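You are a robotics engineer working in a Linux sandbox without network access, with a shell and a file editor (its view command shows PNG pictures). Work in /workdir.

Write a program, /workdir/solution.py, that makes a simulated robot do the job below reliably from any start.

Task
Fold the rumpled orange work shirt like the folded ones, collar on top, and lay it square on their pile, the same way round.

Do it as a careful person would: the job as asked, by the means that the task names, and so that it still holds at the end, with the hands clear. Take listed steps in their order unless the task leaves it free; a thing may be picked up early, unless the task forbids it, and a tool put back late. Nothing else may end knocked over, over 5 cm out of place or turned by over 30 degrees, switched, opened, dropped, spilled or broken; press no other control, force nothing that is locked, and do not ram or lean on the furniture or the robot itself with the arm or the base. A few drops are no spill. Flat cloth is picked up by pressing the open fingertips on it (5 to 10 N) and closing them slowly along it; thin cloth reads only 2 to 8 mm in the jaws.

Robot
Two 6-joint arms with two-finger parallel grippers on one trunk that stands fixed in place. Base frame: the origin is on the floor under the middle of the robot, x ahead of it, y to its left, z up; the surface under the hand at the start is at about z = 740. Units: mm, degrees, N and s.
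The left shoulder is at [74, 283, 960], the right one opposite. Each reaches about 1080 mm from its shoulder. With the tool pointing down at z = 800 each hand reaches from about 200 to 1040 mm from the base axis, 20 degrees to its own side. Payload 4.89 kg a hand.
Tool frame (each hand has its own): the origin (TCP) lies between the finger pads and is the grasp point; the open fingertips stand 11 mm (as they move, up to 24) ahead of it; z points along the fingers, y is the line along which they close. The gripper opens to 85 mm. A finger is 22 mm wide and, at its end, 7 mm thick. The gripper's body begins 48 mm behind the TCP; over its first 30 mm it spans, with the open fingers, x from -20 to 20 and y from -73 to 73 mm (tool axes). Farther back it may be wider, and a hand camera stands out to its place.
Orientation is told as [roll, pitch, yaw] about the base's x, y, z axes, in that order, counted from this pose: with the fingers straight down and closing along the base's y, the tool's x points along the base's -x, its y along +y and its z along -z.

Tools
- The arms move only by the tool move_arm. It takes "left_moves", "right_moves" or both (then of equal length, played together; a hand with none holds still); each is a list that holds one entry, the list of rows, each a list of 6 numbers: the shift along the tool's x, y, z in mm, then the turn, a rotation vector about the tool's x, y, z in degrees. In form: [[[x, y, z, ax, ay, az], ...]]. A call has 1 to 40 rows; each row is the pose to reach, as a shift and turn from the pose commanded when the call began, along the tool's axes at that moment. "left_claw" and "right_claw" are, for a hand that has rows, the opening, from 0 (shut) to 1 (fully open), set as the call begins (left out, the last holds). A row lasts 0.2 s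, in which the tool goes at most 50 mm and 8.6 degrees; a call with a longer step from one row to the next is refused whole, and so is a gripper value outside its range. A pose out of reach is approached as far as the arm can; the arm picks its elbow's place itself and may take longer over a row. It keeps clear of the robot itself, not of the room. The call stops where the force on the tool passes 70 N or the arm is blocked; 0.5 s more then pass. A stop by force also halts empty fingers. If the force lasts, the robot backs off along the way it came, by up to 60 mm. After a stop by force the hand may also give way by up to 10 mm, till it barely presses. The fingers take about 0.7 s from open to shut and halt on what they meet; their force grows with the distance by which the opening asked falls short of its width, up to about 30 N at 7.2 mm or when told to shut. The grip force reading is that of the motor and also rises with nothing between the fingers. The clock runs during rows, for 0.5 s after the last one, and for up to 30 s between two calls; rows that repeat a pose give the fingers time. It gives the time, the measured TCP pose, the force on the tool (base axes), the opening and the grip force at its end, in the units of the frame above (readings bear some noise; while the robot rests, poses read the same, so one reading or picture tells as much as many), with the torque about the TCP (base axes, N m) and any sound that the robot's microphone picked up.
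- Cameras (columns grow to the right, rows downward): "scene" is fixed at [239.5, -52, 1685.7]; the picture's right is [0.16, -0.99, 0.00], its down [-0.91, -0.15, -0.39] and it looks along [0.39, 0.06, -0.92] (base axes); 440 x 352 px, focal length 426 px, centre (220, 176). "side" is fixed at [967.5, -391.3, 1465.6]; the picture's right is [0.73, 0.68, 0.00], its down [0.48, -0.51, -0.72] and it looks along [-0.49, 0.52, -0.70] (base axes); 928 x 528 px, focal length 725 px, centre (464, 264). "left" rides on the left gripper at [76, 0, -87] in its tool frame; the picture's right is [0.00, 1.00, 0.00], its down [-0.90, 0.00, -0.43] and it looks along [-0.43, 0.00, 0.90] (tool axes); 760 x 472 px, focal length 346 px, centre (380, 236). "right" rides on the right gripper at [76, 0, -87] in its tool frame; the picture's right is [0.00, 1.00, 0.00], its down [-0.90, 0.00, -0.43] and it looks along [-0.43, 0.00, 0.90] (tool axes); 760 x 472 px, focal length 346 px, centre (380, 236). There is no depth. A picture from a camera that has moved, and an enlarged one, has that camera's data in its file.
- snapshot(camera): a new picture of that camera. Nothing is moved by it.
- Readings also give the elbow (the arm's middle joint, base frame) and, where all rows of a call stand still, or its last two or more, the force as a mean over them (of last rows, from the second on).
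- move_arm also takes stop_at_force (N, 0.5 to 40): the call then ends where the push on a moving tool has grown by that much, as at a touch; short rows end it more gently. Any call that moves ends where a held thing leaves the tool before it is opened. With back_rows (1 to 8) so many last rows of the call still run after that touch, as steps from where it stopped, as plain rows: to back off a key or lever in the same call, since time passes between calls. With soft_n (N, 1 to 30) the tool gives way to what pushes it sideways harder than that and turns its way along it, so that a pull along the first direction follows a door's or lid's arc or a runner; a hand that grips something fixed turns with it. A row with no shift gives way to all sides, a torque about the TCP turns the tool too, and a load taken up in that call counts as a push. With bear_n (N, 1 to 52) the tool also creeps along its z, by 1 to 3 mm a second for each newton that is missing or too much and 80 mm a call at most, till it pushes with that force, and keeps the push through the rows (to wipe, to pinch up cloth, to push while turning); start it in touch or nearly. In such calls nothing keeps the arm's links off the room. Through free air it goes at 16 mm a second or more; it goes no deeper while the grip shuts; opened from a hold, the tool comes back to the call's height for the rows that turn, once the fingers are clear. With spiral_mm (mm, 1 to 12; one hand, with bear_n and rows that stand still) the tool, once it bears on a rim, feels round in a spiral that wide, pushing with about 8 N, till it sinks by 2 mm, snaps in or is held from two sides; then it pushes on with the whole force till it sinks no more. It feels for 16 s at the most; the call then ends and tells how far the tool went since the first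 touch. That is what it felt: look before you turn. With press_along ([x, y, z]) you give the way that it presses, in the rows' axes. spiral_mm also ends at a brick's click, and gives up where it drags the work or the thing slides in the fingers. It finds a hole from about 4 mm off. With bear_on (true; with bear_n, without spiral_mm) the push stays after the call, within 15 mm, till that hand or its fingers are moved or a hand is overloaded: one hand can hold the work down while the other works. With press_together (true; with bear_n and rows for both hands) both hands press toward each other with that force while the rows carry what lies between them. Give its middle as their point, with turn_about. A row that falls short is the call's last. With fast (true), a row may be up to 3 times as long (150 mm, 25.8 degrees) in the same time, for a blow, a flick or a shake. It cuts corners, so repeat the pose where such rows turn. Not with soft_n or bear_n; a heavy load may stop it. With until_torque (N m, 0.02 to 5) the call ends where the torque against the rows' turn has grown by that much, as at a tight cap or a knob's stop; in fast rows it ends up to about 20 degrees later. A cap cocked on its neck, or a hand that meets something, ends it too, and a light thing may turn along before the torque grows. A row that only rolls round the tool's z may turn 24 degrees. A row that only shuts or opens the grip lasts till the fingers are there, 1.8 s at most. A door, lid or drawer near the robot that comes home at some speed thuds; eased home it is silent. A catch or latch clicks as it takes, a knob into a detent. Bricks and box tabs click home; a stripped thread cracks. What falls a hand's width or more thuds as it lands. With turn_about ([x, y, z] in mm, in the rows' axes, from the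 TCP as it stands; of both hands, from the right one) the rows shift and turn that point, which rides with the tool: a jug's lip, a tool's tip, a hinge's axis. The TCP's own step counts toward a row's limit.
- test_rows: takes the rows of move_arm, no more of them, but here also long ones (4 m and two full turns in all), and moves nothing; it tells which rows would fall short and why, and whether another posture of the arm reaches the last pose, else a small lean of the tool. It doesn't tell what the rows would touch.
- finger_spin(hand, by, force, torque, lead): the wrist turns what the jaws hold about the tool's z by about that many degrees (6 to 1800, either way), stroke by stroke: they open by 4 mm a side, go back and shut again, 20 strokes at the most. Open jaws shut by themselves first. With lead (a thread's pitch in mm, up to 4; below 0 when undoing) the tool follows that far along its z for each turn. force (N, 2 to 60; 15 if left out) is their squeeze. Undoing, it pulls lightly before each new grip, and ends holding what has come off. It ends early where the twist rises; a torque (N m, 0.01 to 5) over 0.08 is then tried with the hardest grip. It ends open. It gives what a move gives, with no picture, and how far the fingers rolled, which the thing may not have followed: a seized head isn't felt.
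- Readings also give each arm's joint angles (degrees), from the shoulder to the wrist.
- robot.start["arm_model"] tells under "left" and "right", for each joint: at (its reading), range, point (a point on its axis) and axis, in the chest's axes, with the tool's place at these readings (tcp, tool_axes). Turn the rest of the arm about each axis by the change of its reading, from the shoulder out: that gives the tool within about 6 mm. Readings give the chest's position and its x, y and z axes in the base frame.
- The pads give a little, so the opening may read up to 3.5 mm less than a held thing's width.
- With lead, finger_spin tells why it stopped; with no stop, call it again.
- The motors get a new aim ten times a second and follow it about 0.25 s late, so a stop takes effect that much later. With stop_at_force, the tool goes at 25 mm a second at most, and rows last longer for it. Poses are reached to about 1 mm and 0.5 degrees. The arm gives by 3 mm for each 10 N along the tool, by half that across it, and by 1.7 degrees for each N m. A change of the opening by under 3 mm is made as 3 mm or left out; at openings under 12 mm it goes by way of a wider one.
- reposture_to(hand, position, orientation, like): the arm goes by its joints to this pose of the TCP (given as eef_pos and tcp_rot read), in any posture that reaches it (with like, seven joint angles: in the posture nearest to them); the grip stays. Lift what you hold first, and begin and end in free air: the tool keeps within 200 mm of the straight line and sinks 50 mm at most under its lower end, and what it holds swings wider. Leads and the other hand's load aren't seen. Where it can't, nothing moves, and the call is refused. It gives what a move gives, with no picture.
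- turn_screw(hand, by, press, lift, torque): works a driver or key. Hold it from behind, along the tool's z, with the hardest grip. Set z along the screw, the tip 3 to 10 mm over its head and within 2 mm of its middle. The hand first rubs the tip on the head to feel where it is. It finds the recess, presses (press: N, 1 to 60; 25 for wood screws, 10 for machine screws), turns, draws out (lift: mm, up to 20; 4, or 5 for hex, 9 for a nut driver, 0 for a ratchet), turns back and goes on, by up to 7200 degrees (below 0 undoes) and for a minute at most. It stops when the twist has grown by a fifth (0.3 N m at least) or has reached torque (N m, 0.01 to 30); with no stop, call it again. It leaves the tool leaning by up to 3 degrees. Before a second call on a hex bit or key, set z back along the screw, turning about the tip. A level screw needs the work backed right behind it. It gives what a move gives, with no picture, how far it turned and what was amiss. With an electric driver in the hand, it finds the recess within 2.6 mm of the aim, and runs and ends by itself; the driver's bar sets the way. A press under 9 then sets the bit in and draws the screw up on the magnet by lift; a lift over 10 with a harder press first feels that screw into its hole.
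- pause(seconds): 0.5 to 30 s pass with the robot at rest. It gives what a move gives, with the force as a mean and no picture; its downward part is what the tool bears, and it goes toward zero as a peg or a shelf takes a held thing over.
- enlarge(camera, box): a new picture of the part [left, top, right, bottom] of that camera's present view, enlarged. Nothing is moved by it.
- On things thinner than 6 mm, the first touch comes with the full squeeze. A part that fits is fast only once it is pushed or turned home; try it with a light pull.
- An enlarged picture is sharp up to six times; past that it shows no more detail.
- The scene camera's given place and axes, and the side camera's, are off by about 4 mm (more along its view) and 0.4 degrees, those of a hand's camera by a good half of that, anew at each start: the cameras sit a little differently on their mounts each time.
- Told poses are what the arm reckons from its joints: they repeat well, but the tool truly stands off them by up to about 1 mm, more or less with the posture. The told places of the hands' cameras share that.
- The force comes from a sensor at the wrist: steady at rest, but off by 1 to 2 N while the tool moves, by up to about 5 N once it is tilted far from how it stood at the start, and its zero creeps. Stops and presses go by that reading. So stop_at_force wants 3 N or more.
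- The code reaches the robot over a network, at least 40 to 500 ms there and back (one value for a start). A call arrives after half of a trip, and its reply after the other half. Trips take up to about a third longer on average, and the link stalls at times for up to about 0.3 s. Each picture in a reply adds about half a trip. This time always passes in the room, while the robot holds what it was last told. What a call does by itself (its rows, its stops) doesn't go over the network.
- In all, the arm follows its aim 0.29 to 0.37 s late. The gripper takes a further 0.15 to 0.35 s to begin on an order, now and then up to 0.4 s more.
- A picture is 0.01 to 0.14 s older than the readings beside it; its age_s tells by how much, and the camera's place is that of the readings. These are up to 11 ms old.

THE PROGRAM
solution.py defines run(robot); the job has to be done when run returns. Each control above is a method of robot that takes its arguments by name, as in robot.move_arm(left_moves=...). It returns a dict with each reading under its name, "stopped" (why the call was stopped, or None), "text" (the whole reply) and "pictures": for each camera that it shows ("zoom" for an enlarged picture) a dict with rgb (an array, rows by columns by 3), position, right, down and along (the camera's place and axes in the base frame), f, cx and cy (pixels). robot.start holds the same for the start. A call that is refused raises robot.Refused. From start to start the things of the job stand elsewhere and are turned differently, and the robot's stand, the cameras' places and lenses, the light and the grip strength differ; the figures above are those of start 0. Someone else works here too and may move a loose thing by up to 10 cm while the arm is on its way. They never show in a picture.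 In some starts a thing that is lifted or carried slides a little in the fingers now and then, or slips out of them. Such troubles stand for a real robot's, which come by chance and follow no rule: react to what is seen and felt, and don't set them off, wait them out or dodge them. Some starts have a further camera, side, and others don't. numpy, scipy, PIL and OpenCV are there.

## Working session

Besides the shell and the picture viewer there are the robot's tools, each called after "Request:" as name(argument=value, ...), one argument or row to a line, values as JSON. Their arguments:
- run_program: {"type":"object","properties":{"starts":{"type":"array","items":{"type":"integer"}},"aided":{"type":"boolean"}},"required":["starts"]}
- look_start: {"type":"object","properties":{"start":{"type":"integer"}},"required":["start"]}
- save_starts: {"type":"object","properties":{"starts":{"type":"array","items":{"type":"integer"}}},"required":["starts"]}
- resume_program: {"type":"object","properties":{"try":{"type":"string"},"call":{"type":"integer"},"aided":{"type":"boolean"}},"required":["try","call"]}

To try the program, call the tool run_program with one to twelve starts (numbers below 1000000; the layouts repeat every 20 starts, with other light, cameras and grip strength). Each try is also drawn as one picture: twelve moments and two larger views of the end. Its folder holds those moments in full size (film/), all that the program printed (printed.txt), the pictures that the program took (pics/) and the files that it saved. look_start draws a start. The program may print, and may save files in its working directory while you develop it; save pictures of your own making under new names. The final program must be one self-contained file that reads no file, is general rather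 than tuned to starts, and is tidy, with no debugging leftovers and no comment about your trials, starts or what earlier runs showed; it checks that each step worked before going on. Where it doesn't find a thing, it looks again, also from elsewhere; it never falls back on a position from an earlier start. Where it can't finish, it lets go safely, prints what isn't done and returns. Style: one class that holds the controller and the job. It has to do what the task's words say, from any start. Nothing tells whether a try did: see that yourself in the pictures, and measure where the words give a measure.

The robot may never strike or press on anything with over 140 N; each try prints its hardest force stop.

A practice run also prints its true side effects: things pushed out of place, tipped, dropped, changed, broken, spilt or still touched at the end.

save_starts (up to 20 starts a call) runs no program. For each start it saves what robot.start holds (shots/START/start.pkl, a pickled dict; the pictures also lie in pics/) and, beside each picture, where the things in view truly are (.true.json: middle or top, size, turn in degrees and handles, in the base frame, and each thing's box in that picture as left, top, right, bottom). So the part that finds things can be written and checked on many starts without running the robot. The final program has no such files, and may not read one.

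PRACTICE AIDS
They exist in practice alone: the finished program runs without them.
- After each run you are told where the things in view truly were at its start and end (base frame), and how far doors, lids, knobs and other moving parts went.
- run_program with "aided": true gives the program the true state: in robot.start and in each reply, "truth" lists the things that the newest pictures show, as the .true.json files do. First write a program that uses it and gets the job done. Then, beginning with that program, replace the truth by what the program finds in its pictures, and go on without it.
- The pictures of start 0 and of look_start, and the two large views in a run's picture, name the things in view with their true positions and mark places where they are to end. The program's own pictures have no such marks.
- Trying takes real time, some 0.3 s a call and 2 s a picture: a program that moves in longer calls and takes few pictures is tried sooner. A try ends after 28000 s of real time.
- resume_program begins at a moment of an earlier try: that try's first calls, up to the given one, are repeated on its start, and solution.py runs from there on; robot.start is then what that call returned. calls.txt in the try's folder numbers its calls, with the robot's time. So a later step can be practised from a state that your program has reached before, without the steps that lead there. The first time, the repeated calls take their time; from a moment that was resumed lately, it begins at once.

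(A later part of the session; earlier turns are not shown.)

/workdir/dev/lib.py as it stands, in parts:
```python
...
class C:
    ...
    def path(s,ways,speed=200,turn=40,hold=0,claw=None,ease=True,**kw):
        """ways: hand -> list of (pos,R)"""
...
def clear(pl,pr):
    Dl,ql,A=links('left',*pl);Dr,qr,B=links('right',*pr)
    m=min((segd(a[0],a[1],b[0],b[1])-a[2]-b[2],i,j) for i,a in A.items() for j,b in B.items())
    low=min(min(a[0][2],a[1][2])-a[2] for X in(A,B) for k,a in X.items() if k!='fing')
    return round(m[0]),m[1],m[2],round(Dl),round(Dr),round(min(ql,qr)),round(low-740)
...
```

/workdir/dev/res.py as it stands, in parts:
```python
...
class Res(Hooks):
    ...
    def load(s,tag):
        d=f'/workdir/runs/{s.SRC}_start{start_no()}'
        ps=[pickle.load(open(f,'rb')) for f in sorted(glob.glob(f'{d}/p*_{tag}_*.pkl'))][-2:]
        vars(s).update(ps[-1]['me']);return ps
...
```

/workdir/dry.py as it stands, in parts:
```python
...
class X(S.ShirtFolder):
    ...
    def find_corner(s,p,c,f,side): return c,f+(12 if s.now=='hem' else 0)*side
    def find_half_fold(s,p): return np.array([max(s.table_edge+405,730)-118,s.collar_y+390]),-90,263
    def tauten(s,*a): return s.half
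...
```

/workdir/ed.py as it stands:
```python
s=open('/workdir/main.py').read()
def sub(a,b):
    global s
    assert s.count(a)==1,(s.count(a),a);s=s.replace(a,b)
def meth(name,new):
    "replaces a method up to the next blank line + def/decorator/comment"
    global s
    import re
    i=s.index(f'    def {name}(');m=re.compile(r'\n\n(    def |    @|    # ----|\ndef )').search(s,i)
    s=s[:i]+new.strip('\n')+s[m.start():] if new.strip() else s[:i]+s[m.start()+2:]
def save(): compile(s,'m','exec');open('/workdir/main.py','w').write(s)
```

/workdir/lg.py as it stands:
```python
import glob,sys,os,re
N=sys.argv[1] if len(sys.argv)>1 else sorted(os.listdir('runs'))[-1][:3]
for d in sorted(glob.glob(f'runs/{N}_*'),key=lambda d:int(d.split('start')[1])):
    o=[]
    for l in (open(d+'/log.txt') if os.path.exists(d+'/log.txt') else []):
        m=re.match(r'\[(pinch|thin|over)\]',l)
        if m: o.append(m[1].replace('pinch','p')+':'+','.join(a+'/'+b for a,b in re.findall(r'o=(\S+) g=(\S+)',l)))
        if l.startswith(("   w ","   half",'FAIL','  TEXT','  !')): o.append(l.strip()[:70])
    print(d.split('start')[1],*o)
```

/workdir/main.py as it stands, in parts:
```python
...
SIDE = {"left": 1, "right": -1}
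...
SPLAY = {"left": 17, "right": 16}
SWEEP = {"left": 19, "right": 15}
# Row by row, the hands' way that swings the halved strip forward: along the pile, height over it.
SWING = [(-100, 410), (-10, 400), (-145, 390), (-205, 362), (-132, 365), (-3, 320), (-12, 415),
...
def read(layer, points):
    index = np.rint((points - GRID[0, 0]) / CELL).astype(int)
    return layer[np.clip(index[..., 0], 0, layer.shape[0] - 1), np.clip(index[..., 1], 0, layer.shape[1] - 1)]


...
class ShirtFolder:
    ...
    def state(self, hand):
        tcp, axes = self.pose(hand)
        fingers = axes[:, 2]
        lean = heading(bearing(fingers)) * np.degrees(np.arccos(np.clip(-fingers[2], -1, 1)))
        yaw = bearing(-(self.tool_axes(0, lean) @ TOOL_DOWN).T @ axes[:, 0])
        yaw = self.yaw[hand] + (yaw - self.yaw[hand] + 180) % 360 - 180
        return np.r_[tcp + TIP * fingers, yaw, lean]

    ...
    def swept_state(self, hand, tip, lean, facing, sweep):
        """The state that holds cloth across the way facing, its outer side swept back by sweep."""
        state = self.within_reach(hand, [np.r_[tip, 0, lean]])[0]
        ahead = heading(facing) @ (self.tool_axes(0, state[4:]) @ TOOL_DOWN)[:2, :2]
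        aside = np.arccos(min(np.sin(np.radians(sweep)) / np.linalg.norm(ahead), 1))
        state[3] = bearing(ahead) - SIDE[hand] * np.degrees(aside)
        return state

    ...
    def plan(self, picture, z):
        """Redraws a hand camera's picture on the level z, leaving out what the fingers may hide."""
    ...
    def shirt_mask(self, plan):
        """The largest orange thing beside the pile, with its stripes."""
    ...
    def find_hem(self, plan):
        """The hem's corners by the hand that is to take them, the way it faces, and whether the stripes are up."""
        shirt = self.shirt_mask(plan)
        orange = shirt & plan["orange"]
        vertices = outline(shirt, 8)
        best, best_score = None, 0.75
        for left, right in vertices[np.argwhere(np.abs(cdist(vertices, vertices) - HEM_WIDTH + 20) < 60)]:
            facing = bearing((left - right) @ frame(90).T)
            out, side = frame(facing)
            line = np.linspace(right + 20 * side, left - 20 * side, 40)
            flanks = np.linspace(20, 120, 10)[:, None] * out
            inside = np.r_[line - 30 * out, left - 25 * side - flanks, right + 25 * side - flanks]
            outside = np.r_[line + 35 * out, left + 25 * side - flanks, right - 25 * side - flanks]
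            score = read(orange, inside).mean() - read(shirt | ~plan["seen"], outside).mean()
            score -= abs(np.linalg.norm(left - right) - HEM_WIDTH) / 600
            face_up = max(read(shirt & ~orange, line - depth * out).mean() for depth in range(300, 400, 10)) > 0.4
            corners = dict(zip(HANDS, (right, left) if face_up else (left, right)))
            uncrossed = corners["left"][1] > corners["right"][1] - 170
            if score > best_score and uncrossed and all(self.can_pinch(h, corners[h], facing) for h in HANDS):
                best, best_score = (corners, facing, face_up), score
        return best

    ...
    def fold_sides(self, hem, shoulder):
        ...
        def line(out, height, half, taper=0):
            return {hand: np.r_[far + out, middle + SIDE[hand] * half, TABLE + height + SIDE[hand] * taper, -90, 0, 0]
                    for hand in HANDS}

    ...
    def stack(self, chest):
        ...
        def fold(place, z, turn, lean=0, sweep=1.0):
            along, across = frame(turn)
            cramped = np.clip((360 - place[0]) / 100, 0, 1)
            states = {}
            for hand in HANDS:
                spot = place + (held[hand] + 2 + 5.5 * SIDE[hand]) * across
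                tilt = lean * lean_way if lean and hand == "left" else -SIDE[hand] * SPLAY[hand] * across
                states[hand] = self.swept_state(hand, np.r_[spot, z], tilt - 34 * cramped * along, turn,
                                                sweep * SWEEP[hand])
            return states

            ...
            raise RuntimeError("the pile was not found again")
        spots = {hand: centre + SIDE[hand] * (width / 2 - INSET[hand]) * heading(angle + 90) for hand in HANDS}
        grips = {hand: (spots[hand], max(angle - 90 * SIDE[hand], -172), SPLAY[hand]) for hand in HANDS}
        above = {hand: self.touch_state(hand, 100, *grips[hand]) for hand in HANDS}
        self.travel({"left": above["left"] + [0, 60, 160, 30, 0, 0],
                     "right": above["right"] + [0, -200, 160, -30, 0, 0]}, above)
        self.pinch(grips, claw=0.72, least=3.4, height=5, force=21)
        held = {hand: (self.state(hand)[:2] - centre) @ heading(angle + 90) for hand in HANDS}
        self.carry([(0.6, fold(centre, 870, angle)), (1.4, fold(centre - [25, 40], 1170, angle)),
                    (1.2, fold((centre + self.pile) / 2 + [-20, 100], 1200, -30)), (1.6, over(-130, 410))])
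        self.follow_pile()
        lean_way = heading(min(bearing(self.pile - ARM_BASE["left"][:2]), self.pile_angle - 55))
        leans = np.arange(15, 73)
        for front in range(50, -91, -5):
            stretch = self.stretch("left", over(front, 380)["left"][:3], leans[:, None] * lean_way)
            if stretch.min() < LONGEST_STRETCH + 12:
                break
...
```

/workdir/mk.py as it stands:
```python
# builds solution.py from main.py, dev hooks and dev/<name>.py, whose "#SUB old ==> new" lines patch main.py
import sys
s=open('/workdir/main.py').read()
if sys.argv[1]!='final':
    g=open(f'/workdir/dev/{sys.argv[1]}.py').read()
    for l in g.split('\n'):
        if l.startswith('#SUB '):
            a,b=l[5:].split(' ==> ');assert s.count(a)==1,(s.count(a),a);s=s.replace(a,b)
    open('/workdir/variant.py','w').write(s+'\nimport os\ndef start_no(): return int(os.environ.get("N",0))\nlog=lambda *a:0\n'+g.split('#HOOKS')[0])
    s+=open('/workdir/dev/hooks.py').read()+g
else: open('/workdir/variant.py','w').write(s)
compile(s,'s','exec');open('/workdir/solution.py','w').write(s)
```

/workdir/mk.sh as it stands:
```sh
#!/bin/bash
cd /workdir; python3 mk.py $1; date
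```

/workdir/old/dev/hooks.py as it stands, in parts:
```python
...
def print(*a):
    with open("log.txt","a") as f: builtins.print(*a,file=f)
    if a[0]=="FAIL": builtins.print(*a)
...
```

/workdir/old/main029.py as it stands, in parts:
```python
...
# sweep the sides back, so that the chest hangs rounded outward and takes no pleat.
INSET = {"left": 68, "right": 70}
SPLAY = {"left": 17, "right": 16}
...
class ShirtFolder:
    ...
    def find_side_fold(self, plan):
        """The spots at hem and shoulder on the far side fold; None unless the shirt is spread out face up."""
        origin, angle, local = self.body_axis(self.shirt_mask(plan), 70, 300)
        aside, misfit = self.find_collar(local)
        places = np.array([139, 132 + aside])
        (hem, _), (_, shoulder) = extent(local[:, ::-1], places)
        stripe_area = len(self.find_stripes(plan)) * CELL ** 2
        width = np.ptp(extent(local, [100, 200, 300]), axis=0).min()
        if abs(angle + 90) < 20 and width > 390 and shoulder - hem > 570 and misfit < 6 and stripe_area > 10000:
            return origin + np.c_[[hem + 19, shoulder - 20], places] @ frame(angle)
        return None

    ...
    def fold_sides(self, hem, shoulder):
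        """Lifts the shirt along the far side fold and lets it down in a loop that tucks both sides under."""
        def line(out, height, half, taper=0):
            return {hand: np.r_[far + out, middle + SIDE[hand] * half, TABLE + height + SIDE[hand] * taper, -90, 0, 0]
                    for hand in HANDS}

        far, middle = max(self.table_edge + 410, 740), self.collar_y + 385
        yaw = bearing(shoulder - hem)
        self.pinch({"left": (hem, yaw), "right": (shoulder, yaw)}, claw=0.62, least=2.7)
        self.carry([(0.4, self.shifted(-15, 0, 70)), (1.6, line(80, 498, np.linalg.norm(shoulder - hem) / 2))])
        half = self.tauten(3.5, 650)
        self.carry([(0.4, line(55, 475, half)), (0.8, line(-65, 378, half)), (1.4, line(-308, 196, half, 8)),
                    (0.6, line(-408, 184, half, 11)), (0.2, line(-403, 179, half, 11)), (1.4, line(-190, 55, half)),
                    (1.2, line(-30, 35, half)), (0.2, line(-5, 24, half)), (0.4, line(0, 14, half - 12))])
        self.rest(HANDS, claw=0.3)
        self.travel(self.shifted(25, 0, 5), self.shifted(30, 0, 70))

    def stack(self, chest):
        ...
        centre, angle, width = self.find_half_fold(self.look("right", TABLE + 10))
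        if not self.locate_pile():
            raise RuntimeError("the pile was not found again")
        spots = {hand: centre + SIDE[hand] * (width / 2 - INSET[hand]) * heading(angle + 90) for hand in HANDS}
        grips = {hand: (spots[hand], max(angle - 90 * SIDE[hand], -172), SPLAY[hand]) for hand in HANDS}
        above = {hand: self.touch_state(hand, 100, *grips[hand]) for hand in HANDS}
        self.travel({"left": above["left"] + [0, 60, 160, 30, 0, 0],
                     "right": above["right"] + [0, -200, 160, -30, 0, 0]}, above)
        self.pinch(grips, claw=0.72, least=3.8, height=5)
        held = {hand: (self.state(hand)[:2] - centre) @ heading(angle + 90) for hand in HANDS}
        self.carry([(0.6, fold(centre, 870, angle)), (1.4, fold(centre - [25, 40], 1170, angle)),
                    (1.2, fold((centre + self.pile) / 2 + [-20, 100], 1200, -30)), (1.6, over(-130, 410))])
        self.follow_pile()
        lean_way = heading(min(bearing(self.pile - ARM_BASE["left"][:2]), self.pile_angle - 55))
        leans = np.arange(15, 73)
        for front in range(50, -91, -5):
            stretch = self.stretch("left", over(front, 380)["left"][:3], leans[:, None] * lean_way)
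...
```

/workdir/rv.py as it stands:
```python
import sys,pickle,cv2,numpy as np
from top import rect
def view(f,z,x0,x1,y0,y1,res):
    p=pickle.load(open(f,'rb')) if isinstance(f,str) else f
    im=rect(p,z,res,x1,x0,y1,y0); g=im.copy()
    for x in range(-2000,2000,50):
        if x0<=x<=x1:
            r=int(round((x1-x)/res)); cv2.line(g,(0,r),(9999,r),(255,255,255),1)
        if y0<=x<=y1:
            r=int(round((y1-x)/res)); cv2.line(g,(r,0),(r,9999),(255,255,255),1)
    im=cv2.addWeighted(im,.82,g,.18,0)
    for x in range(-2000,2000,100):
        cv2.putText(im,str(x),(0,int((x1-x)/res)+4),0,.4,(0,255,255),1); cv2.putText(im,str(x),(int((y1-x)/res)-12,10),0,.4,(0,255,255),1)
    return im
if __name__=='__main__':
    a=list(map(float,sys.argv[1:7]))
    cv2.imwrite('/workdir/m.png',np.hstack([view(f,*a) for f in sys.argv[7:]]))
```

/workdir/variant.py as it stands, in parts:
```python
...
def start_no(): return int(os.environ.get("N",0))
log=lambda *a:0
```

View /workdir/m.png

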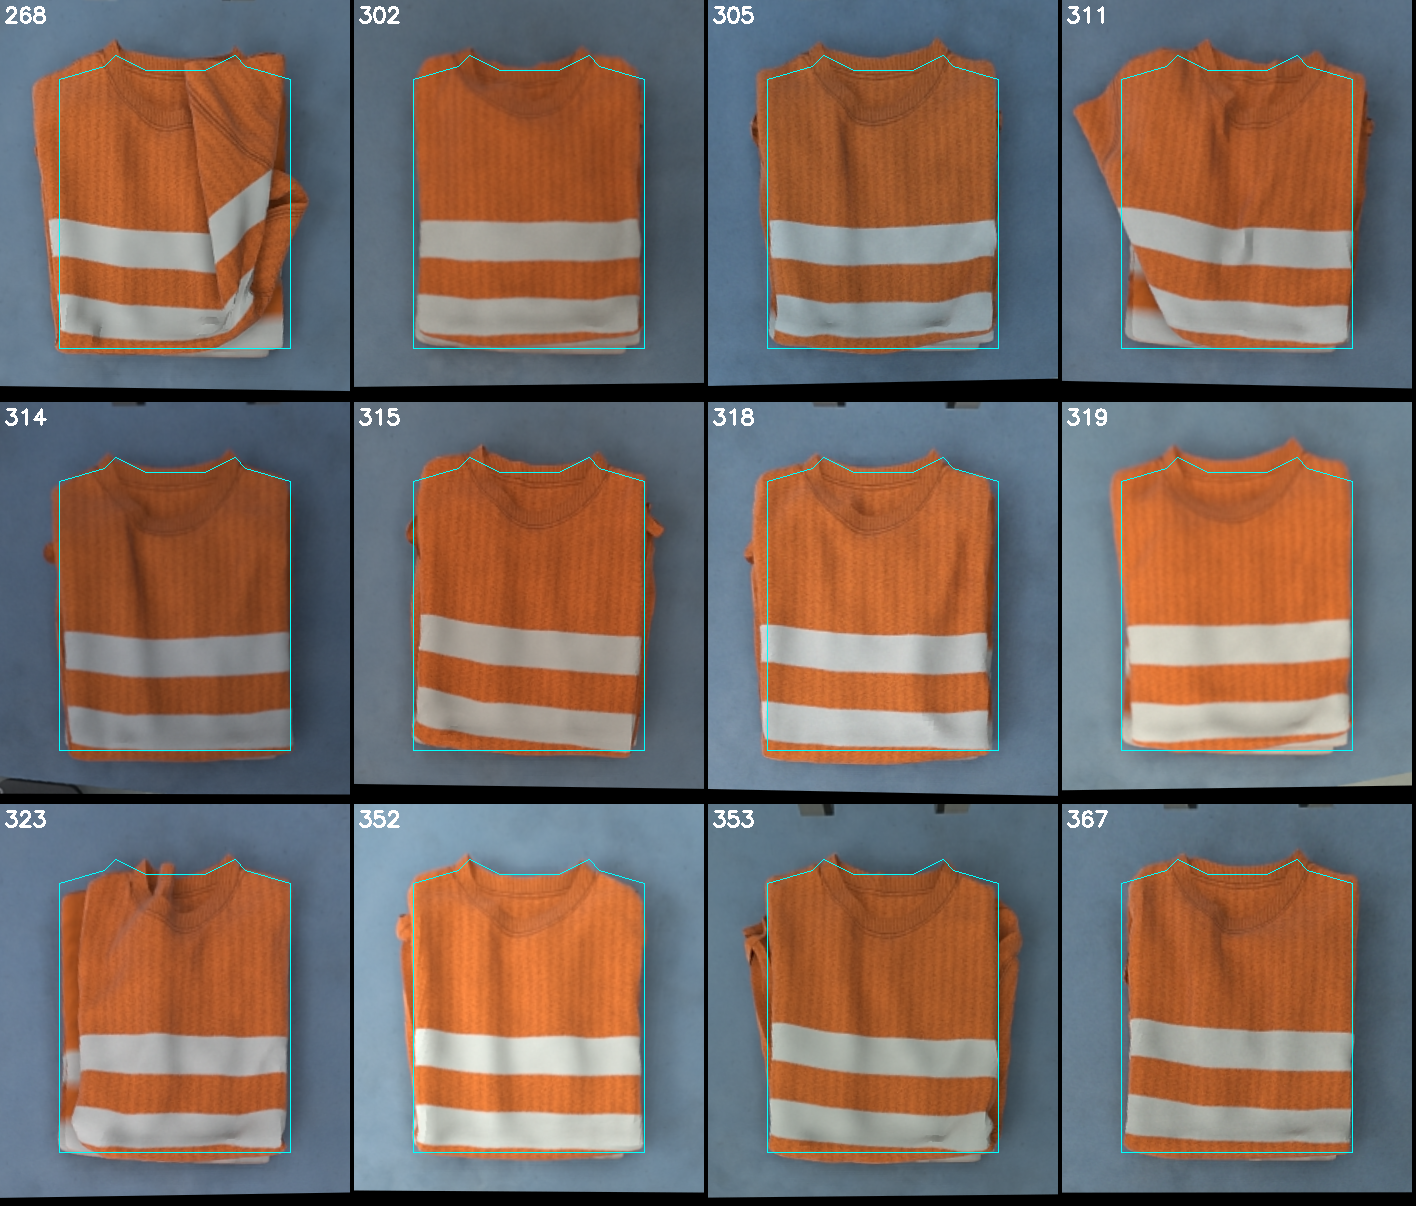

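```bash
cd /workdir && cp main.py old/main030.py && cp old/main029.py main.py && python3 - <<'E'
from ed import *
sub('''line(55, 475, half)), (0.8, line(-65, 378, half)), (1.4, line(-308, 196, half, 8)),
                    (0.6, line(-408, 184, half, 11)), (0.2, line(-403, 179, half, 11)), (1.4, line(-190, 55, half)),''','''line(60, 470, half)), (0.8, line(-60, 372, half)), (1.4, line(-294, 184, half, 3)),
                    (0.6, line(-390, 172, half, 5)), (0.2, line(-385, 167, half, 5)), (1.4, line(-183, 53, half)),''')
sub('TABLE + height + SIDE[hand] * taper','TABLE + height - SIDE[hand] * taper')
sub('line(80, 498,','line(85, 492,');sub('max(self.table_edge + 410, 740)','max(self.table_edge + 400, 725)')
sub('[139, 132 + aside]','[123, 131 + aside]')
sub('INSET = {"left": 68, "right": 70}','INSET = {"left": 68, "right": 70}')
sub('least=3.8, height=5','least=4.15, height=5')
sub('SWEEP = {"left": 19, "right": 15}\n','')
sub('''                states[hand] = self.swept_state(hand, np.r_[spot, z], tilt - 34 * cramped * along, turn,
                                                sweep * SWEEP[hand])''','''                states[hand] = self.swept_state(hand, np.r_[spot, z], tilt - 34 * cramped * along, turn, sweep)''')
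sub('''np.radians(sweep))''','''np.radians(sweep * (6 + 0.21 * np.linalg.norm(state[4:]))))''')
sub('held[hand] + 2 + 5.5 * SIDE[hand]','held[hand] + 1 + 5 * SIDE[hand]')
sub('fold(centre - [25, 40], 1170, angle)','fold(centre - [40, 30], 1165, angle)')
save()
E
cat > dev/g7.py <<'E'

#SUB else -SIDE[hand] * SPLAY[hand] * across ==> else -SIDE[hand] * (SPLAY[hand] + V * 11 * (z > 900 or sweep > 0 < lean)) * across
#SUB leans = np.arange(15, 73) ==> leans = np.arange(20 + 18 * V, 73)
V=start_no()//20%2
#HOOKS
class X(Hooks):
    def put_down(s): raise RuntimeError('stop')
    def check_grips(s):
        super().check_grips()
        if s.tag=='over':
            c=(s.state('left')+s.state('right'))[:3]/2-[0,0,180];p=s.robot.start['pictures']['scene'];d=c-p['position']
            u,v=(p[k]+p['f']*(d@p[a])/(d@p['along']) for k,a in(('cx','right'),('cy','down')))
            u=int(np.clip(u,100,340));v=int(np.clip(v,90,262))
            cv2.imwrite('hang.png',s.robot.enlarge(camera='scene',box=[u-100,v-90,u+100,v+90])['pictures']['zoom']['rgb'][...,::-1])
ShirtFolder=X
E
sed -i 's/table_edge+405,730)-118/table_edge+400,725)-115/;s/-90,263/-90,257/' dry.py; ./mk.sh g7; C=1 python3 dry.py "range(20)";N=20 C=1 python3 dry.py "range(20)"
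```

```text
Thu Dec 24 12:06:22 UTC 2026
stack:638 {'q6': (-174, 11, 10)}
stack>pinch:273 {'q6': (-174, 11, 0)}
stack>pinch:274 {'q6': (-174, 11, 0)}
stack:642 {'clear': ((30, 'w2', 'tool'), 19, 9), 'q6': (-173, 11, 0)}
stack:653 {'clear': ((39, 'w2', 'elbow'), 9, 3)}
stack:656 {'clear': ((23, 'w2', 'upper'), 7, 2), 'D': (-810, 7, 5)}
  own clearance 5 15
  own clearance 7 14
  own clearance 9 15
  own clearance 9 19
  own clearance 9 19
  own clearance 11 0
  own clearance 11 -16
  own clearance 11 -2
  own clearance 11 0
  own clearance 11 -16
  own clearance 11 -2
  own clearance 11 0
  own clearance 11 -16
  own clearance 11 -2
  own clearance 11 0
  own clearance 11 -16
  own clearance 11 -2
  own clearance 11 0
  own clearance 11 -16
  own clearance 11 -2
11 the shirt lies on the table, not folded
  own clearance 15 15
  own clearance 18 15
  own clearance 18 -1
  own clearance 18 6
  own clearance 18 15
  own clearance 18 -1
  own clearance 18 6
  own clearance 18 15
  own clearance 18 -1
  own clearance 18 6
  own clearance 18 15
  own clearance 18 -1
  own clearance 18 6
  own clearance 18 15
  own clearance 18 -1
  own clearance 18 6
18 the shirt lies on the table, not folded
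stack:638 {'q6': (-174, 11, 10)}
stack>pinch:273 {'q6': (-174, 11, 0)}
stack>pinch:274 {'q6': (-174, 11, 0)}
stack:642 {'clear': ((16, 'elbow', 'w2'), 5, 8)}
stack:653 {'clear': ((20, 'w1', 'elbow'), 9, 3)}
stack:656 {'clear': ((14, 'tool', 'upper'), 7, 2), 'D': (-810, 7, 5)}
put_down:689 {'q6': (-174, 11, 0)}
```

```bash
cd /workdir && sed -i 's/(z > 900 or sweep > 0 < lean)/(sweep > 0 < lean)/' dev/g7.py && ./mk.sh g7; N=20 C=1 python3 dry.py "[11,13,15,18,8,5]"
```

```text
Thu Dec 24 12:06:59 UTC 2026
stack:638 {'q6': (-174, 11, 10)}
stack>pinch:273 {'q6': (-174, 11, 0)}
stack>pinch:274 {'q6': (-174, 11, 0)}
stack:642 {'q6': (-173, 11, 0)}
```

Request:
run_program(
  starts=[311,353,315,318,268,305,331,333,335,338,328,325],
)

```text
start 311: the program ran to its end; ended at 161 s after 67 calls; force stops 0; side effects: none; picture: runs/031_start311/film.png
truly, at the start (base frame, mm): orange work shirt middle [621.0, 242.0, 759.0], its own corners (two of the hem, then the upper outer ends) [[916.0, 482.0, 742.0], [845.0, -3.0, 742.0], [553.0, 95.0, 741.0], [438.0, 424.0, 741.0]], the middle of its top edge [471.0, 102.0, 747.0], 52% lying open; folded work shirt middle [673.0, -249.0, 769.0], turned -84.0 degrees; folded work shirt middle [676.0, -240.0, 749.0], turned -87.0 degrees
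truly, at the end (base frame, mm): orange work shirt middle [661.0, -243.0, 791.0], its own corners (two of the hem, then the upper outer ends) [[799.0, -154.0, 789.0], [796.0, -329.0, 788.0], [748.0, -234.0, 784.0], [772.0, -257.0, 789.0]], the middle of its top edge [833.0, -212.0, 781.0], 29% lying open
The shirt lies folded on the pile.

start 353: the program ran to its end; ended at 133 s after 62 calls; force stops 0; side effects: none; picture: runs/031_start353/film.png
truly, at the start (base frame, mm): orange work shirt middle [597.0, 82.0, 759.0], its own corners (two of the hem, then the upper outer ends) [[906.0, 304.0, 742.0], [805.0, -176.0, 742.0], [519.0, -60.0, 741.0], [425.0, 276.0, 741.0]], the middle of its top edge [438.0, -47.0, 746.0], 52% lying open; folded work shirt middle [650.0, -423.0, 769.0], turned -92.0 degrees; folded work shirt middle [655.0, -422.0, 749.0], turned -94.0 degrees
truly, at the end (base frame, mm): orange work shirt middle [642.0, -422.0, 792.0], its own corners (two of the hem, then the upper outer ends) [[769.0, -314.0, 783.0], [759.0, -542.0, 795.0], [736.0, -450.0, 787.0], [757.0, -458.0, 784.0]], the middle of its top edge [827.0, -437.0, 781.0], 30% lying open
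The shirt lies folded on the pile.

start 315: the program ran to its end; ended at 124 s after 58 calls; force stops 0; side effects: none; picture: runs/031_start315/film.png
truly, at the start (base frame, mm): orange work shirt middle [562.0, -14.0, 759.0], its own corners (two of the hem, then the upper outer ends) [[880.0, 195.0, 742.0], [760.0, -281.0, 742.0], [479.0, -154.0, 741.0], [398.0, 186.0, 741.0]], the middle of its top edge [398.0, -138.0, 747.0], 52% lying open; folded work shirt middle [622.0, -498.0, 769.0], turned -85.0 degrees; folded work shirt middle [626.0, -490.0, 749.0], turned -88.0 degrees
truly, at the end (base frame, mm): orange work shirt middle [612.0, -504.0, 792.0], its own corners (two of the hem, then the upper outer ends) [[732.0, -408.0, 788.0], [742.0, -589.0, 794.0], [718.0, -576.0, 795.0], [718.0, -515.0, 785.0]], the middle of its top edge [791.0, -478.0, 781.0], 29% lying open
The shirt lies folded on the pile.

start 318: the program ran to its end; ended at 116 s after 61 calls; force stops 0; side effects: none; picture: runs/031_start318/film.png
truly, at the start (base frame, mm): orange work shirt middle [466.0, 215.0, 759.0], its own corners (two of the hem, then the upper outer ends) [[762.0, 454.0, 742.0], [689.0, -31.0, 742.0], [397.0, 69.0, 741.0], [284.0, 399.0, 741.0]], the middle of its top edge [315.0, 77.0, 747.0], 52% lying open; folded work shirt middle [565.0, -294.0, 769.0], turned -80.0 degrees; folded work shirt middle [567.0, -281.0, 749.0], turned -83.0 degrees
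truly, at the end (base frame, mm): orange work shirt middle [553.0, -291.0, 794.0], its own corners (two of the hem, then the upper outer ends) [[672.0, -200.0, 791.0], [687.0, -350.0, 789.0], [642.0, -286.0, 796.0], [657.0, -332.0, 803.0]], the middle of its top edge [732.0, -260.0, 781.0], 28% lying open
The shirt lies folded on the pile.

start 268: the program ran to its end; ended at 120 s after 60 calls; force stops 0; side effects: none; picture: runs/031_start268/film.png
truly, at the start (base frame, mm): orange work shirt middle [592.0, 70.0, 759.0], its own corners (two of the hem, then the upper outer ends) [[910.0, 278.0, 742.0], [790.0, -198.0, 742.0], [509.0, -69.0, 741.0], [429.0, 270.0, 741.0]], the middle of its top edge [428.0, -53.0, 746.0], 52% lying open; folded work shirt middle [656.0, -427.0, 769.0], turned -75.0 degrees; folded work shirt middle [657.0, -420.0, 749.0], turned -78.0 degrees
truly, at the end (base frame, mm): orange work shirt middle [648.0, -423.0, 793.0], its own corners (two of the hem, then the upper outer ends) [[748.0, -299.0, 785.0], [786.0, -486.0, 792.0], [734.0, -424.0, 785.0], [768.0, -399.0, 780.0]], the middle of its top edge [831.0, -389.0, 781.0], 29% lying open
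The shirt lies folded on the pile.

start 305: the program ran to its end; ended at 116 s after 60 calls; force stops 0; side effects: none; picture: runs/031_start305/film.png
truly, at the start (base frame, mm): orange work shirt middle [525.0, 53.0, 759.0], its own corners (two of the hem, then the upper outer ends) [[815.0, 299.0, 742.0], [754.0, -188.0, 742.0], [459.0, -95.0, 741.0], [338.0, 232.0, 741.0]], the middle of its top edge [377.0, -90.0, 747.0], 52% lying open; folded work shirt middle [491.0, -420.0, 769.0], turned -97.0 degrees; folded work shirt middle [496.0, -421.0, 749.0], turned -99.0 degrees
truly, at the end (base frame, mm): orange work shirt middle [482.0, -419.0, 793.0], its own corners (two of the hem, then the upper outer ends) [[618.0, -373.0, 793.0], [603.0, -502.0, 789.0], [567.0, -452.0, 796.0], [576.0, -477.0, 806.0]], the middle of its top edge [661.0, -439.0, 781.0], 28% lying open
The shirt lies folded on the pile.

start 331: the program ran to its end; ended at 148 s after 76 calls; force stops 0; side effects: none; picture: runs/031_start331/film.png
truly, at the start (base frame, mm): orange work shirt middle [621.0, 242.0, 759.0], its own corners (two of the hem, then the upper outer ends) [[916.0, 482.0, 742.0], [845.0, -3.0, 742.0], [553.0, 95.0, 741.0], [438.0, 424.0, 741.0]], the middle of its top edge [471.0, 102.0, 747.0], 52% lying open; folded work shirt middle [673.0, -249.0, 769.0], turned -84.0 degrees; folded work shirt middle [676.0, -240.0, 749.0], turned -87.0 degrees
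truly, at the end (base frame, mm): orange work shirt middle [669.0, -237.0, 793.0], its own corners (two of the hem, then the upper outer ends) [[809.0, -91.0, 769.0], [794.0, -343.0, 797.0], [755.0, -294.0, 796.0], [817.0, -89.0, 776.0]], the middle of its top edge [834.0, -241.0, 781.0], 30% lying open
The shirt lies folded on the pile.

start 333: the program ran to its end; ended at 130 s after 59 calls; force stops 0; side effects: none; picture: runs/031_start333/film.png
truly, at the start (base frame, mm): orange work shirt middle [597.0, 82.0, 759.0], its own corners (two of the hem, then the upper outer ends) [[906.0, 304.0, 742.0], [805.0, -176.0, 742.0], [519.0, -60.0, 741.0], [425.0, 276.0, 741.0]], the middle of its top edge [438.0, -47.0, 746.0], 52% lying open; folded work shirt middle [650.0, -423.0, 769.0], turned -92.0 degrees; folded work shirt middle [655.0, -422.0, 749.0], turned -94.0 degrees
truly, at the end (base frame, mm): orange work shirt middle [641.0, -415.0, 791.0], its own corners (two of the hem, then the upper outer ends) [[767.0, -323.0, 787.0], [768.0, -501.0, 789.0], [743.0, -431.0, 784.0], [753.0, -444.0, 789.0]], the middle of its top edge [824.0, -427.0, 781.0], 29% lying open
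The shirt lies folded on the pile.

start 335: the program ran to its end; ended at 123 s after 62 calls; force stops 0; side effects: none; picture: runs/031_start335/film.png
truly, at the start (base frame, mm): orange work shirt middle [562.0, -14.0, 759.0], its own corners (two of the hem, then the upper outer ends) [[880.0, 195.0, 742.0], [760.0, -281.0, 742.0], [479.0, -154.0, 741.0], [398.0, 186.0, 741.0]], the middle of its top edge [398.0, -138.0, 747.0], 52% lying open; folded work shirt middle [622.0, -498.0, 769.0], turned -85.0 degrees; folded work shirt middle [626.0, -490.0, 749.0], turned -88.0 degrees
truly, at the end (base frame, mm): orange work shirt middle [608.0, -494.0, 792.0], its own corners (two of the hem, then the upper outer ends) [[741.0, -401.0, 791.0], [747.0, -587.0, 789.0], [700.0, -511.0, 789.0], [713.0, -518.0, 794.0]], the middle of its top edge [786.0, -463.0, 781.0], 29% lying open
The shirt lies folded on the pile.

start 338: the program ran to its end; ended at 66 s after 33 calls; force stops 0; side effects: work shirt is still touched; picture: runs/031_start338/film.png
truly, at the start (base frame, mm): orange work shirt middle [466.0, 215.0, 759.0], its own corners (two of the hem, then the upper outer ends) [[762.0, 454.0, 742.0], [689.0, -31.0, 742.0], [397.0, 69.0, 741.0], [284.0, 399.0, 741.0]], the middle of its top edge [315.0, 77.0, 747.0], 52% lying open; folded work shirt middle [565.0, -294.0, 769.0], turned -80.0 degrees; folded work shirt middle [567.0, -281.0, 749.0], turned -83.0 degrees
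truly, at the end (base frame, mm): orange work shirt middle [547.0, 175.0, 939.0], its own corners (two of the hem, then the upper outer ends) [[624.0, 231.0, 998.0], [641.0, 120.0, 1107.0], [571.0, 14.0, 832.0], [407.0, 409.0, 742.0]], the middle of its top edge [384.0, 36.0, 750.0], 32% lying open
Laying the shirt down to look again: the arms would come too close to each other
Not done: the shirt is not folded on the pile: stop

start 328: the program ran to its end; ended at 110 s after 61 calls; force stops 0; side effects: none; picture: runs/031_start328/film.png
truly, at the start (base frame, mm): orange work shirt middle [592.0, 70.0, 759.0], its own corners (two of the hem, then the upper outer ends) [[910.0, 278.0, 742.0], [790.0, -198.0, 742.0], [509.0, -69.0, 741.0], [429.0, 270.0, 741.0]], the middle of its top edge [428.0, -53.0, 746.0], 52% lying open; folded work shirt middle [656.0, -427.0, 769.0], turned -75.0 degrees; folded work shirt middle [657.0, -420.0, 749.0], turned -78.0 degrees
truly, at the end (base frame, mm): orange work shirt middle [645.0, -426.0, 792.0], its own corners (two of the hem, then the upper outer ends) [[748.0, -293.0, 788.0], [788.0, -488.0, 792.0], [738.0, -414.0, 784.0], [755.0, -421.0, 789.0]], the middle of its top edge [822.0, -384.0, 781.0], 29% lying open
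The shirt lies folded on the pile.

start 325: the program ran to its end; ended at 118 s after 59 calls; force stops 0; side effects: none; picture: runs/031_start325/film.png
truly, at the start (base frame, mm): orange work shirt middle [525.0, 53.0, 759.0], its own corners (two of the hem, then the upper outer ends) [[815.0, 299.0, 742.0], [754.0, -188.0, 742.0], [459.0, -95.0, 741.0], [338.0, 232.0, 741.0]], the middle of its top edge [377.0, -90.0, 747.0], 52% lying open; folded work shirt middle [491.0, -420.0, 769.0], turned -97.0 degrees; folded work shirt middle [496.0, -421.0, 749.0], turned -99.0 degrees
truly, at the end (base frame, mm): orange work shirt middle [483.0, -418.0, 791.0], its own corners (two of the hem, then the upper outer ends) [[627.0, -332.0, 791.0], [593.0, -528.0, 796.0], [577.0, -460.0, 785.0], [591.0, -441.0, 788.0]], the middle of its top edge [660.0, -445.0, 781.0], 29% lying open
The shirt lies folded on the pile.
```

```bash
cd /workdir; python3 ms.py; python3 lg.py | sed 's/p:.*half [0-9]* w/w/'; python3 all.py - end 4 400
```

```text
 268 len 666 w  252  252  252  260  264 collar  -2 | L   91  147  150  153  141 R  129  130  132  133  132 | max 157 134 far 189
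 305 len 671 w  240  248  252  254  262 collar   2 | L  131  131  134  140  141 R  114  129  132  132  132 | max 143 133 far 189
 311 len 681 w  248  256  262  262  262 collar   6 | L  136  146  158  162  161 R  134  136  142  147  149 | max 163 149 far 180
 315 len 680 w  254  254  258  268  270 collar   6 | L  136  140  137  139  136 R  135  143  144  146  146 | max 140 147 far 187
 318 len 676 w  248  248  252  260  268 collar   8 | L  119  138  139  141  134 R  129  131  133  134  132 | max 143 134 far 181
 325 len 660 w  258  262  260  264  272 collar   8 | L  117  139  138  142  142 R  135  139  144  152  154 | max 143 155 far 185
 328 len 667 w  242  250  256  258  266 collar   2 | L  139  141  150  157  154 R  126  128  130  131  132 | max 157 132 far 182
 331 len 657 w  266  264  270  266  280 collar  -8 | L  134  158  156  161  167 R  130  134  136  139  139 | max 168 140 far 175
 333 len 657 w  248  256  260  258  264 collar  -4 | L  137  148  151  160  160 R  127  128  130  132  129 | max 161 132 far 182
 335 len 661 w  252  262  264  264  270 collar  10 | L  132  142  147  153  152 R  131  133  134  136  140 | max 153 140 far 176
 338
 353 len 667 w  258  258  262  264  270 collar   8 | L  137  144  151  148  131 R  135  138  144  148  149 | max 156 149 far 182
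268 w 256 p:4.8/27,7.2/18 over:4.4/26,6.4/14 ! pull 4.3 3.1 lean [ 26. -37.]
305 w 254 p:5.6/24,6.7/22 over:5.6/24,5.9/21 ! pull 0.5 4.0 lean [ 17. -34.]
311 w 261 thin:3.1/33,6.5/20 p:7.1/18,6.5/19 over:6.5/15,5.9/18 ! pull 6.3 6.2 lean [ 24. -29.]
315 w 262 p:6.5/14,5.9/27 over:4.7/39,5.6/27 ! pull 5.5 8.8 lean [ 30. -50.]
318 w 254 p:5.1/16,4.8/26 over:4.5/26,4.8/26 ! pull 3.0 5.9 lean [ 21. -31.]
325 w 262 p:4.3/42,5.9/21 over:4.3/42,5.3/42 ! pull 2.9 4.1 lean [ 13. -26.]
328 w 258 p:4.4/29,6.4/22 over:4.4/29,5.5/20 ! pull 4.6 4.8 lean [ 25. -36.]
331 w 268 thin:3.6/31,6.8/19 thin:2.0/30,6.8/19 p:3.6/31,6.8/19 over:3.6/31,6.4/18 ! pull 6.3 3.2 lean [ 15. -18.]
333 w 260 p:6.4/34,5.2/30 over:6.0/32,4.8/28 ! pull 3.8 5.6 lean [ 26. -40.]
335 w 264 p:6.4/21,6.0/25 over:6.0/21,6.0/24 ! pull 3.8 5.4 lean [ 30. -51.]
338 ! loose [([728.0, 178.0], -57), ([534.0, 52.0], -57)] thin:2.3/18,2.3/22 thin:2.3/12,1.6/27 p:3.5/21,1.6/30 half 119
353 w 260 p:4.4/45,6.8/20 over:4.4/44,5.9/18 ! pull 3.0 7.6 lean [ 26. -40.]
```

View /workdir/m.png

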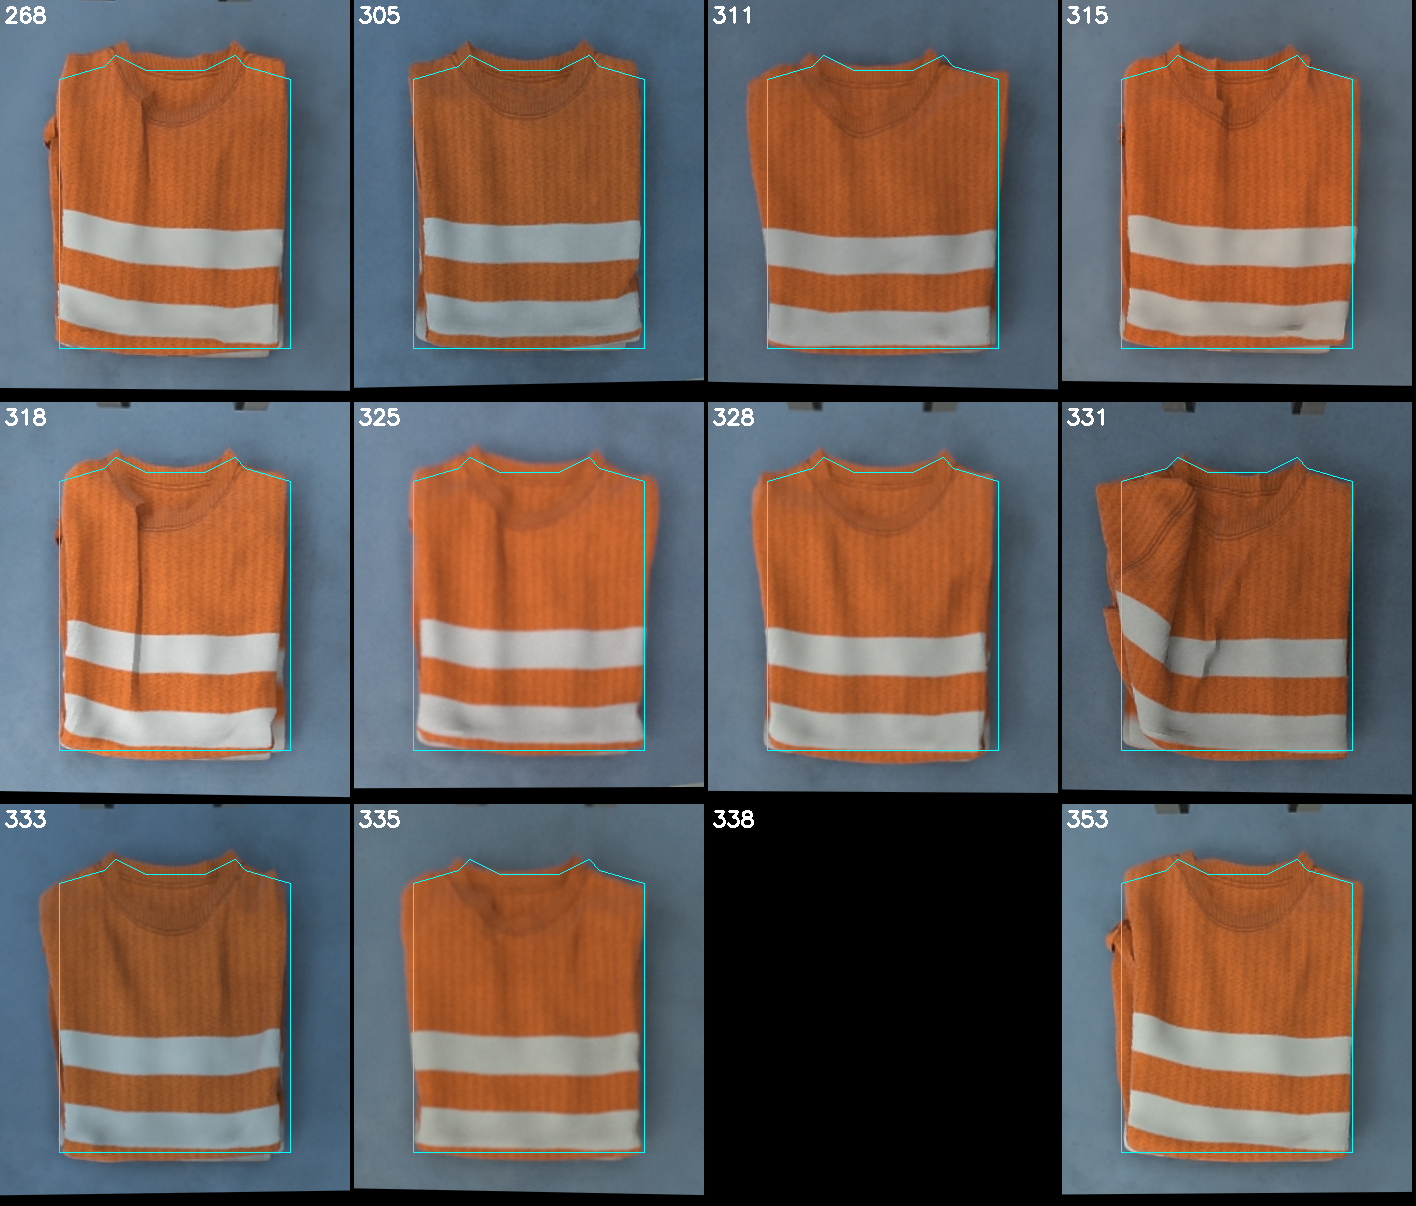

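```bash
cd /workdir && python3 - <<'E'
import glob,re,os
for d in sorted(glob.glob('runs/0[23][891]_*')):
    if not os.path.exists(d+'/log.txt'): continue
    t=open(d+'/log.txt').read()
    if '   w ' not in t: continue
    t=t.split('   w ')[-1];l=[l for l in t.split('\n') if l.startswith('[')][0]
    print(d[6:].replace('_start',' '),*[f'{x} z{int(z)-740} {a}/{b}' for x,z,a,b in re.findall(r'\[(\d+),-?\d+,(\d+)\] o=(\S+) g=(\S+)',l)],end=' | ')
E
echo; tail -32 runs/031_start331/calls.txt | cut -c1-170 | head -16; cat runs/031_start338/log.txt | head -3; python3 - <<'E'
import pickle,cv2,numpy as np,sys
sys.path.insert(0,'/workdir');import main as S
d='/workdir/runs/031_start338/';p=pickle.load(open(d+'p01_survey_left.pkl','rb'));F=S.ShirtFolder.__new__(S.ShirtFolder);vars(F).update(pickle.load(open(d+'p03_pile_right.pkl','rb'))['me'])
print(F.table_edge,F.pile);pl=F.plan(p,742);m=F.shirt_mask(pl)
im=np.dstack([pl['seen']*80,m*120,pl['orange']*255]).astype('u1')[::-1,::-1][100:572,100:700]
cv2.imwrite('/workdir/m.png',np.hstack([p['rgb'][...,::-1],im]))
E
```

```text
21 184 793 z7 6.1/30 662 z8 7.2/15 | 21 187 742 z7 7.2/18 613 z6 7.6/12 | 21 188 706 z7 6.4/18 582 z7 6.9/20 | 21 192 703 z8 7.2/12 570 z7 6.0/12 | 21 204 813 z6 6.5/21 656 z6 7.2/17 | 21 207 755 z7 6.8/16 598 z8 5.3/37 | 21 208 715 z7 6.8/22 555 z5 7.6/11 | 21 212 709 z7 5.9/27 547 z6 5.9/24 | 21 227 754 z8 5.6/18 622 z7 5.9/15 | 21 228 706 z7 6.8/12 567 z7 6.4/20 | 21 232 708 z7 5.2/20 563 z7 7.2/12 | 28 224 771 z8 6.7/24 680 z7 7.7/13 | 28 247 723 z7 7.6/11 623 z6 5.9/23 | 28 252 685 z8 4.3/39 587 z7 6.5/20 | 28 268 679 z8 7.6/11 579 z7 7.2/16 | 28 300 733 z8 6.1/34 634 z7 6.8/11 | 28 303 773 z8 6.1/27 683 z7 6.4/20 | 28 309 653 z8 7.3/17 554 z8 6.4/30 | 28 310 727 z7 6.4/16 625 z8 6.0/12 | 28 311 682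 z7 2.5/13 580 z8 7.1/10 | 28 315 656 z8 4.3/39 560 z7 6.8/14 | 28 319 767 z8 7.0/9 680 z7 6.6/18 | 28 323 769 z8 6.5/24 679 z8 6.8/24 | 29 247 730 z7 4.3/38 619 z8 6.3/19 | 29 300 745 z7 6.8/10 617 z7 6.1/23 | 29 302 740 z7 6.5/17 622 z7 7.5/11 | 29 303 786 z8 4.9/34 669 z7 6.4/24 | 29 309 683 z8 7.3/10 570 z8 6.4/24 | 29 310 737 z7 7.6/6 620 z7 6.4/18 | 29 311 692 z8 5.9/18 571 z8 8.4/13 | 29 315 689 z8 7.1/13 568 z8 7.8/10 | 29 316 738 z7 6.9/10 617 z8 6.9/16 | 29 318 680 z8 7.2/17 557 z8 7.2/20 | 29 319 796 z7 7.0/5 669 z7 6.6/17 | 29 323 784 z8 6.5/29 661 z7 6.5/18 | 31 268 678 z8 4.8/27 576 z8 7.2/18 | 31 305 669 z8 5.6/24 568 z8 6.7/22 | 31 311 681 z8 3.1/33 574 z8 6.5/20 | 31 315 677 z8 6.5/14 569 z7 5.9/27 | 31 318 666 z8 5.1/16 566 z8 6.3/10 | 31 325 664 z7 4.3/42 555 z7 5.9/21 | 31 328 680 z7 6.8/10 576 z8 6.4/22 | 31 331 684 z8 3.6/31 569 z7 6.8/19 | 31 333 727 z8 6.4/34 620 z7 5.2/30 | 31 335 666 z7 6.4/21 555 z7 6.0/25 | 31 353 727 z8 5.9/10 620 z8 6.8/20 | 
45 85.8 s snapshot
46 86.0 s snapshot
47 87.6 s move_arm
48 87.8 s snapshot
49 90.9 s move_arm
50 91.1 s snapshot
51 95.1 s move_arm
52 96.6 s move_arm
53 99.7 s move_arm
54 100.7 s move_arm
55 104.0 s move_arm
56 105.8 s move_arm
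57 107.3 s move_arm
58 108.2 s move_arm
59 109.2 s move_arm
60 113.8 s move_arm
   pile True [ 564. -296.] 9.5 192.0
  ! loose [([728.0, 178.0], -57), ([534.0, 52.0], -57)]
[weak] t=18.9 | [728,178,745] o=3.1 g=4 | [535,52,743] o=2.7 g=10
192.0 [ 561.06747207 -290.38614957]
```

View /workdir/m.png

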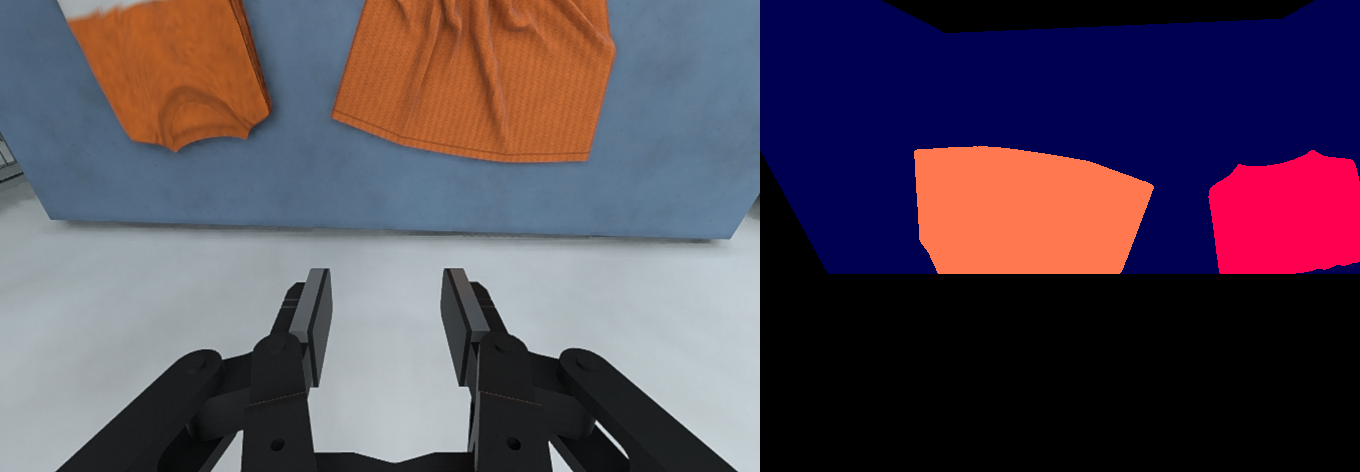

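```bash
cd /workdir && cat > t11.py <<'E'
import numpy as np,glob,sys,pickle,types
src=open('main.py').read().replace('            face_up = max(','            SC.append((round(score,2),round(read(orange, inside).mean(),2),round(read(shirt | ~plan["seen"], outside).mean(),2),round(np.linalg.norm(left-right))))\n            face_up = max(')
S=types.ModuleType('S');S.SC=[];exec(src,vars(S));F=S.ShirtFolder.__new__(S.ShirtFolder);R={}
for d in sorted(glob.glob('runs/0[23]*')):
    n=int(d.split('start')[1])
    if n in R: continue
    try: p=pickle.load(open(d+'/p01_survey_left.pkl','rb'));vars(F).update(pickle.load(open(d+'/p03_pile_right.pkl','rb'))['me'])
    except Exception: continue
    S.SC.clear();h=F.find_hem(F.plan(p,742));R[n]=(max(S.SC,default=(0,)),n,h is not None)
print(len(R));print(*[(tuple(map(float,a)),b,c) for a,b,c in sorted(R.values())[:14]],sep='\n')
E
python3 t11.py
```

```text
62
((0.74, 0.98, 0.23, 484.0), 338, False)
((0.9, 0.98, 0.08, 487.0), 207, True)
((0.9, 1.0, 0.1, 489.0), 244, True)
((0.93, 0.97, 0.03, 485.0), 318, True)
((0.93, 1.0, 0.05, 478.0), 324, True)
((0.94, 1.0, 0.05, 481.0), 204, True)
((0.94, 1.0, 0.05, 481.0), 344, True)
((0.94, 1.0, 0.05, 484.0), 224, True)
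((0.94, 1.0, 0.05, 484.0), 309, True)
((0.95, 1.0, 0.05, 487.0), 264, True)
((0.98, 1.0, 0.0, 477.0), 367, True)
((0.98, 1.0, 0.0, 478.0), 268, True)
((0.98, 1.0, 0.0, 478.0), 314, True)
((0.98, 1.0, 0.0, 479.0), 208, True)
```

```bash
cd /workdir && python3 - <<'E'
import cv2,numpy as np
ims=[]
for n in(311,331,318,353,333,268):
    im=cv2.resize(cv2.imread(f'runs/031_start{n}/hang.png'),(500,450));cv2.putText(im,str(n),(4,22),0,.7,(255,255,255),2);ims.append(im)
cv2.imwrite('m.png',np.vstack([np.hstack(ims[:3]),np.hstack(ims[3:])]))
E
```

```text
(no output)
```

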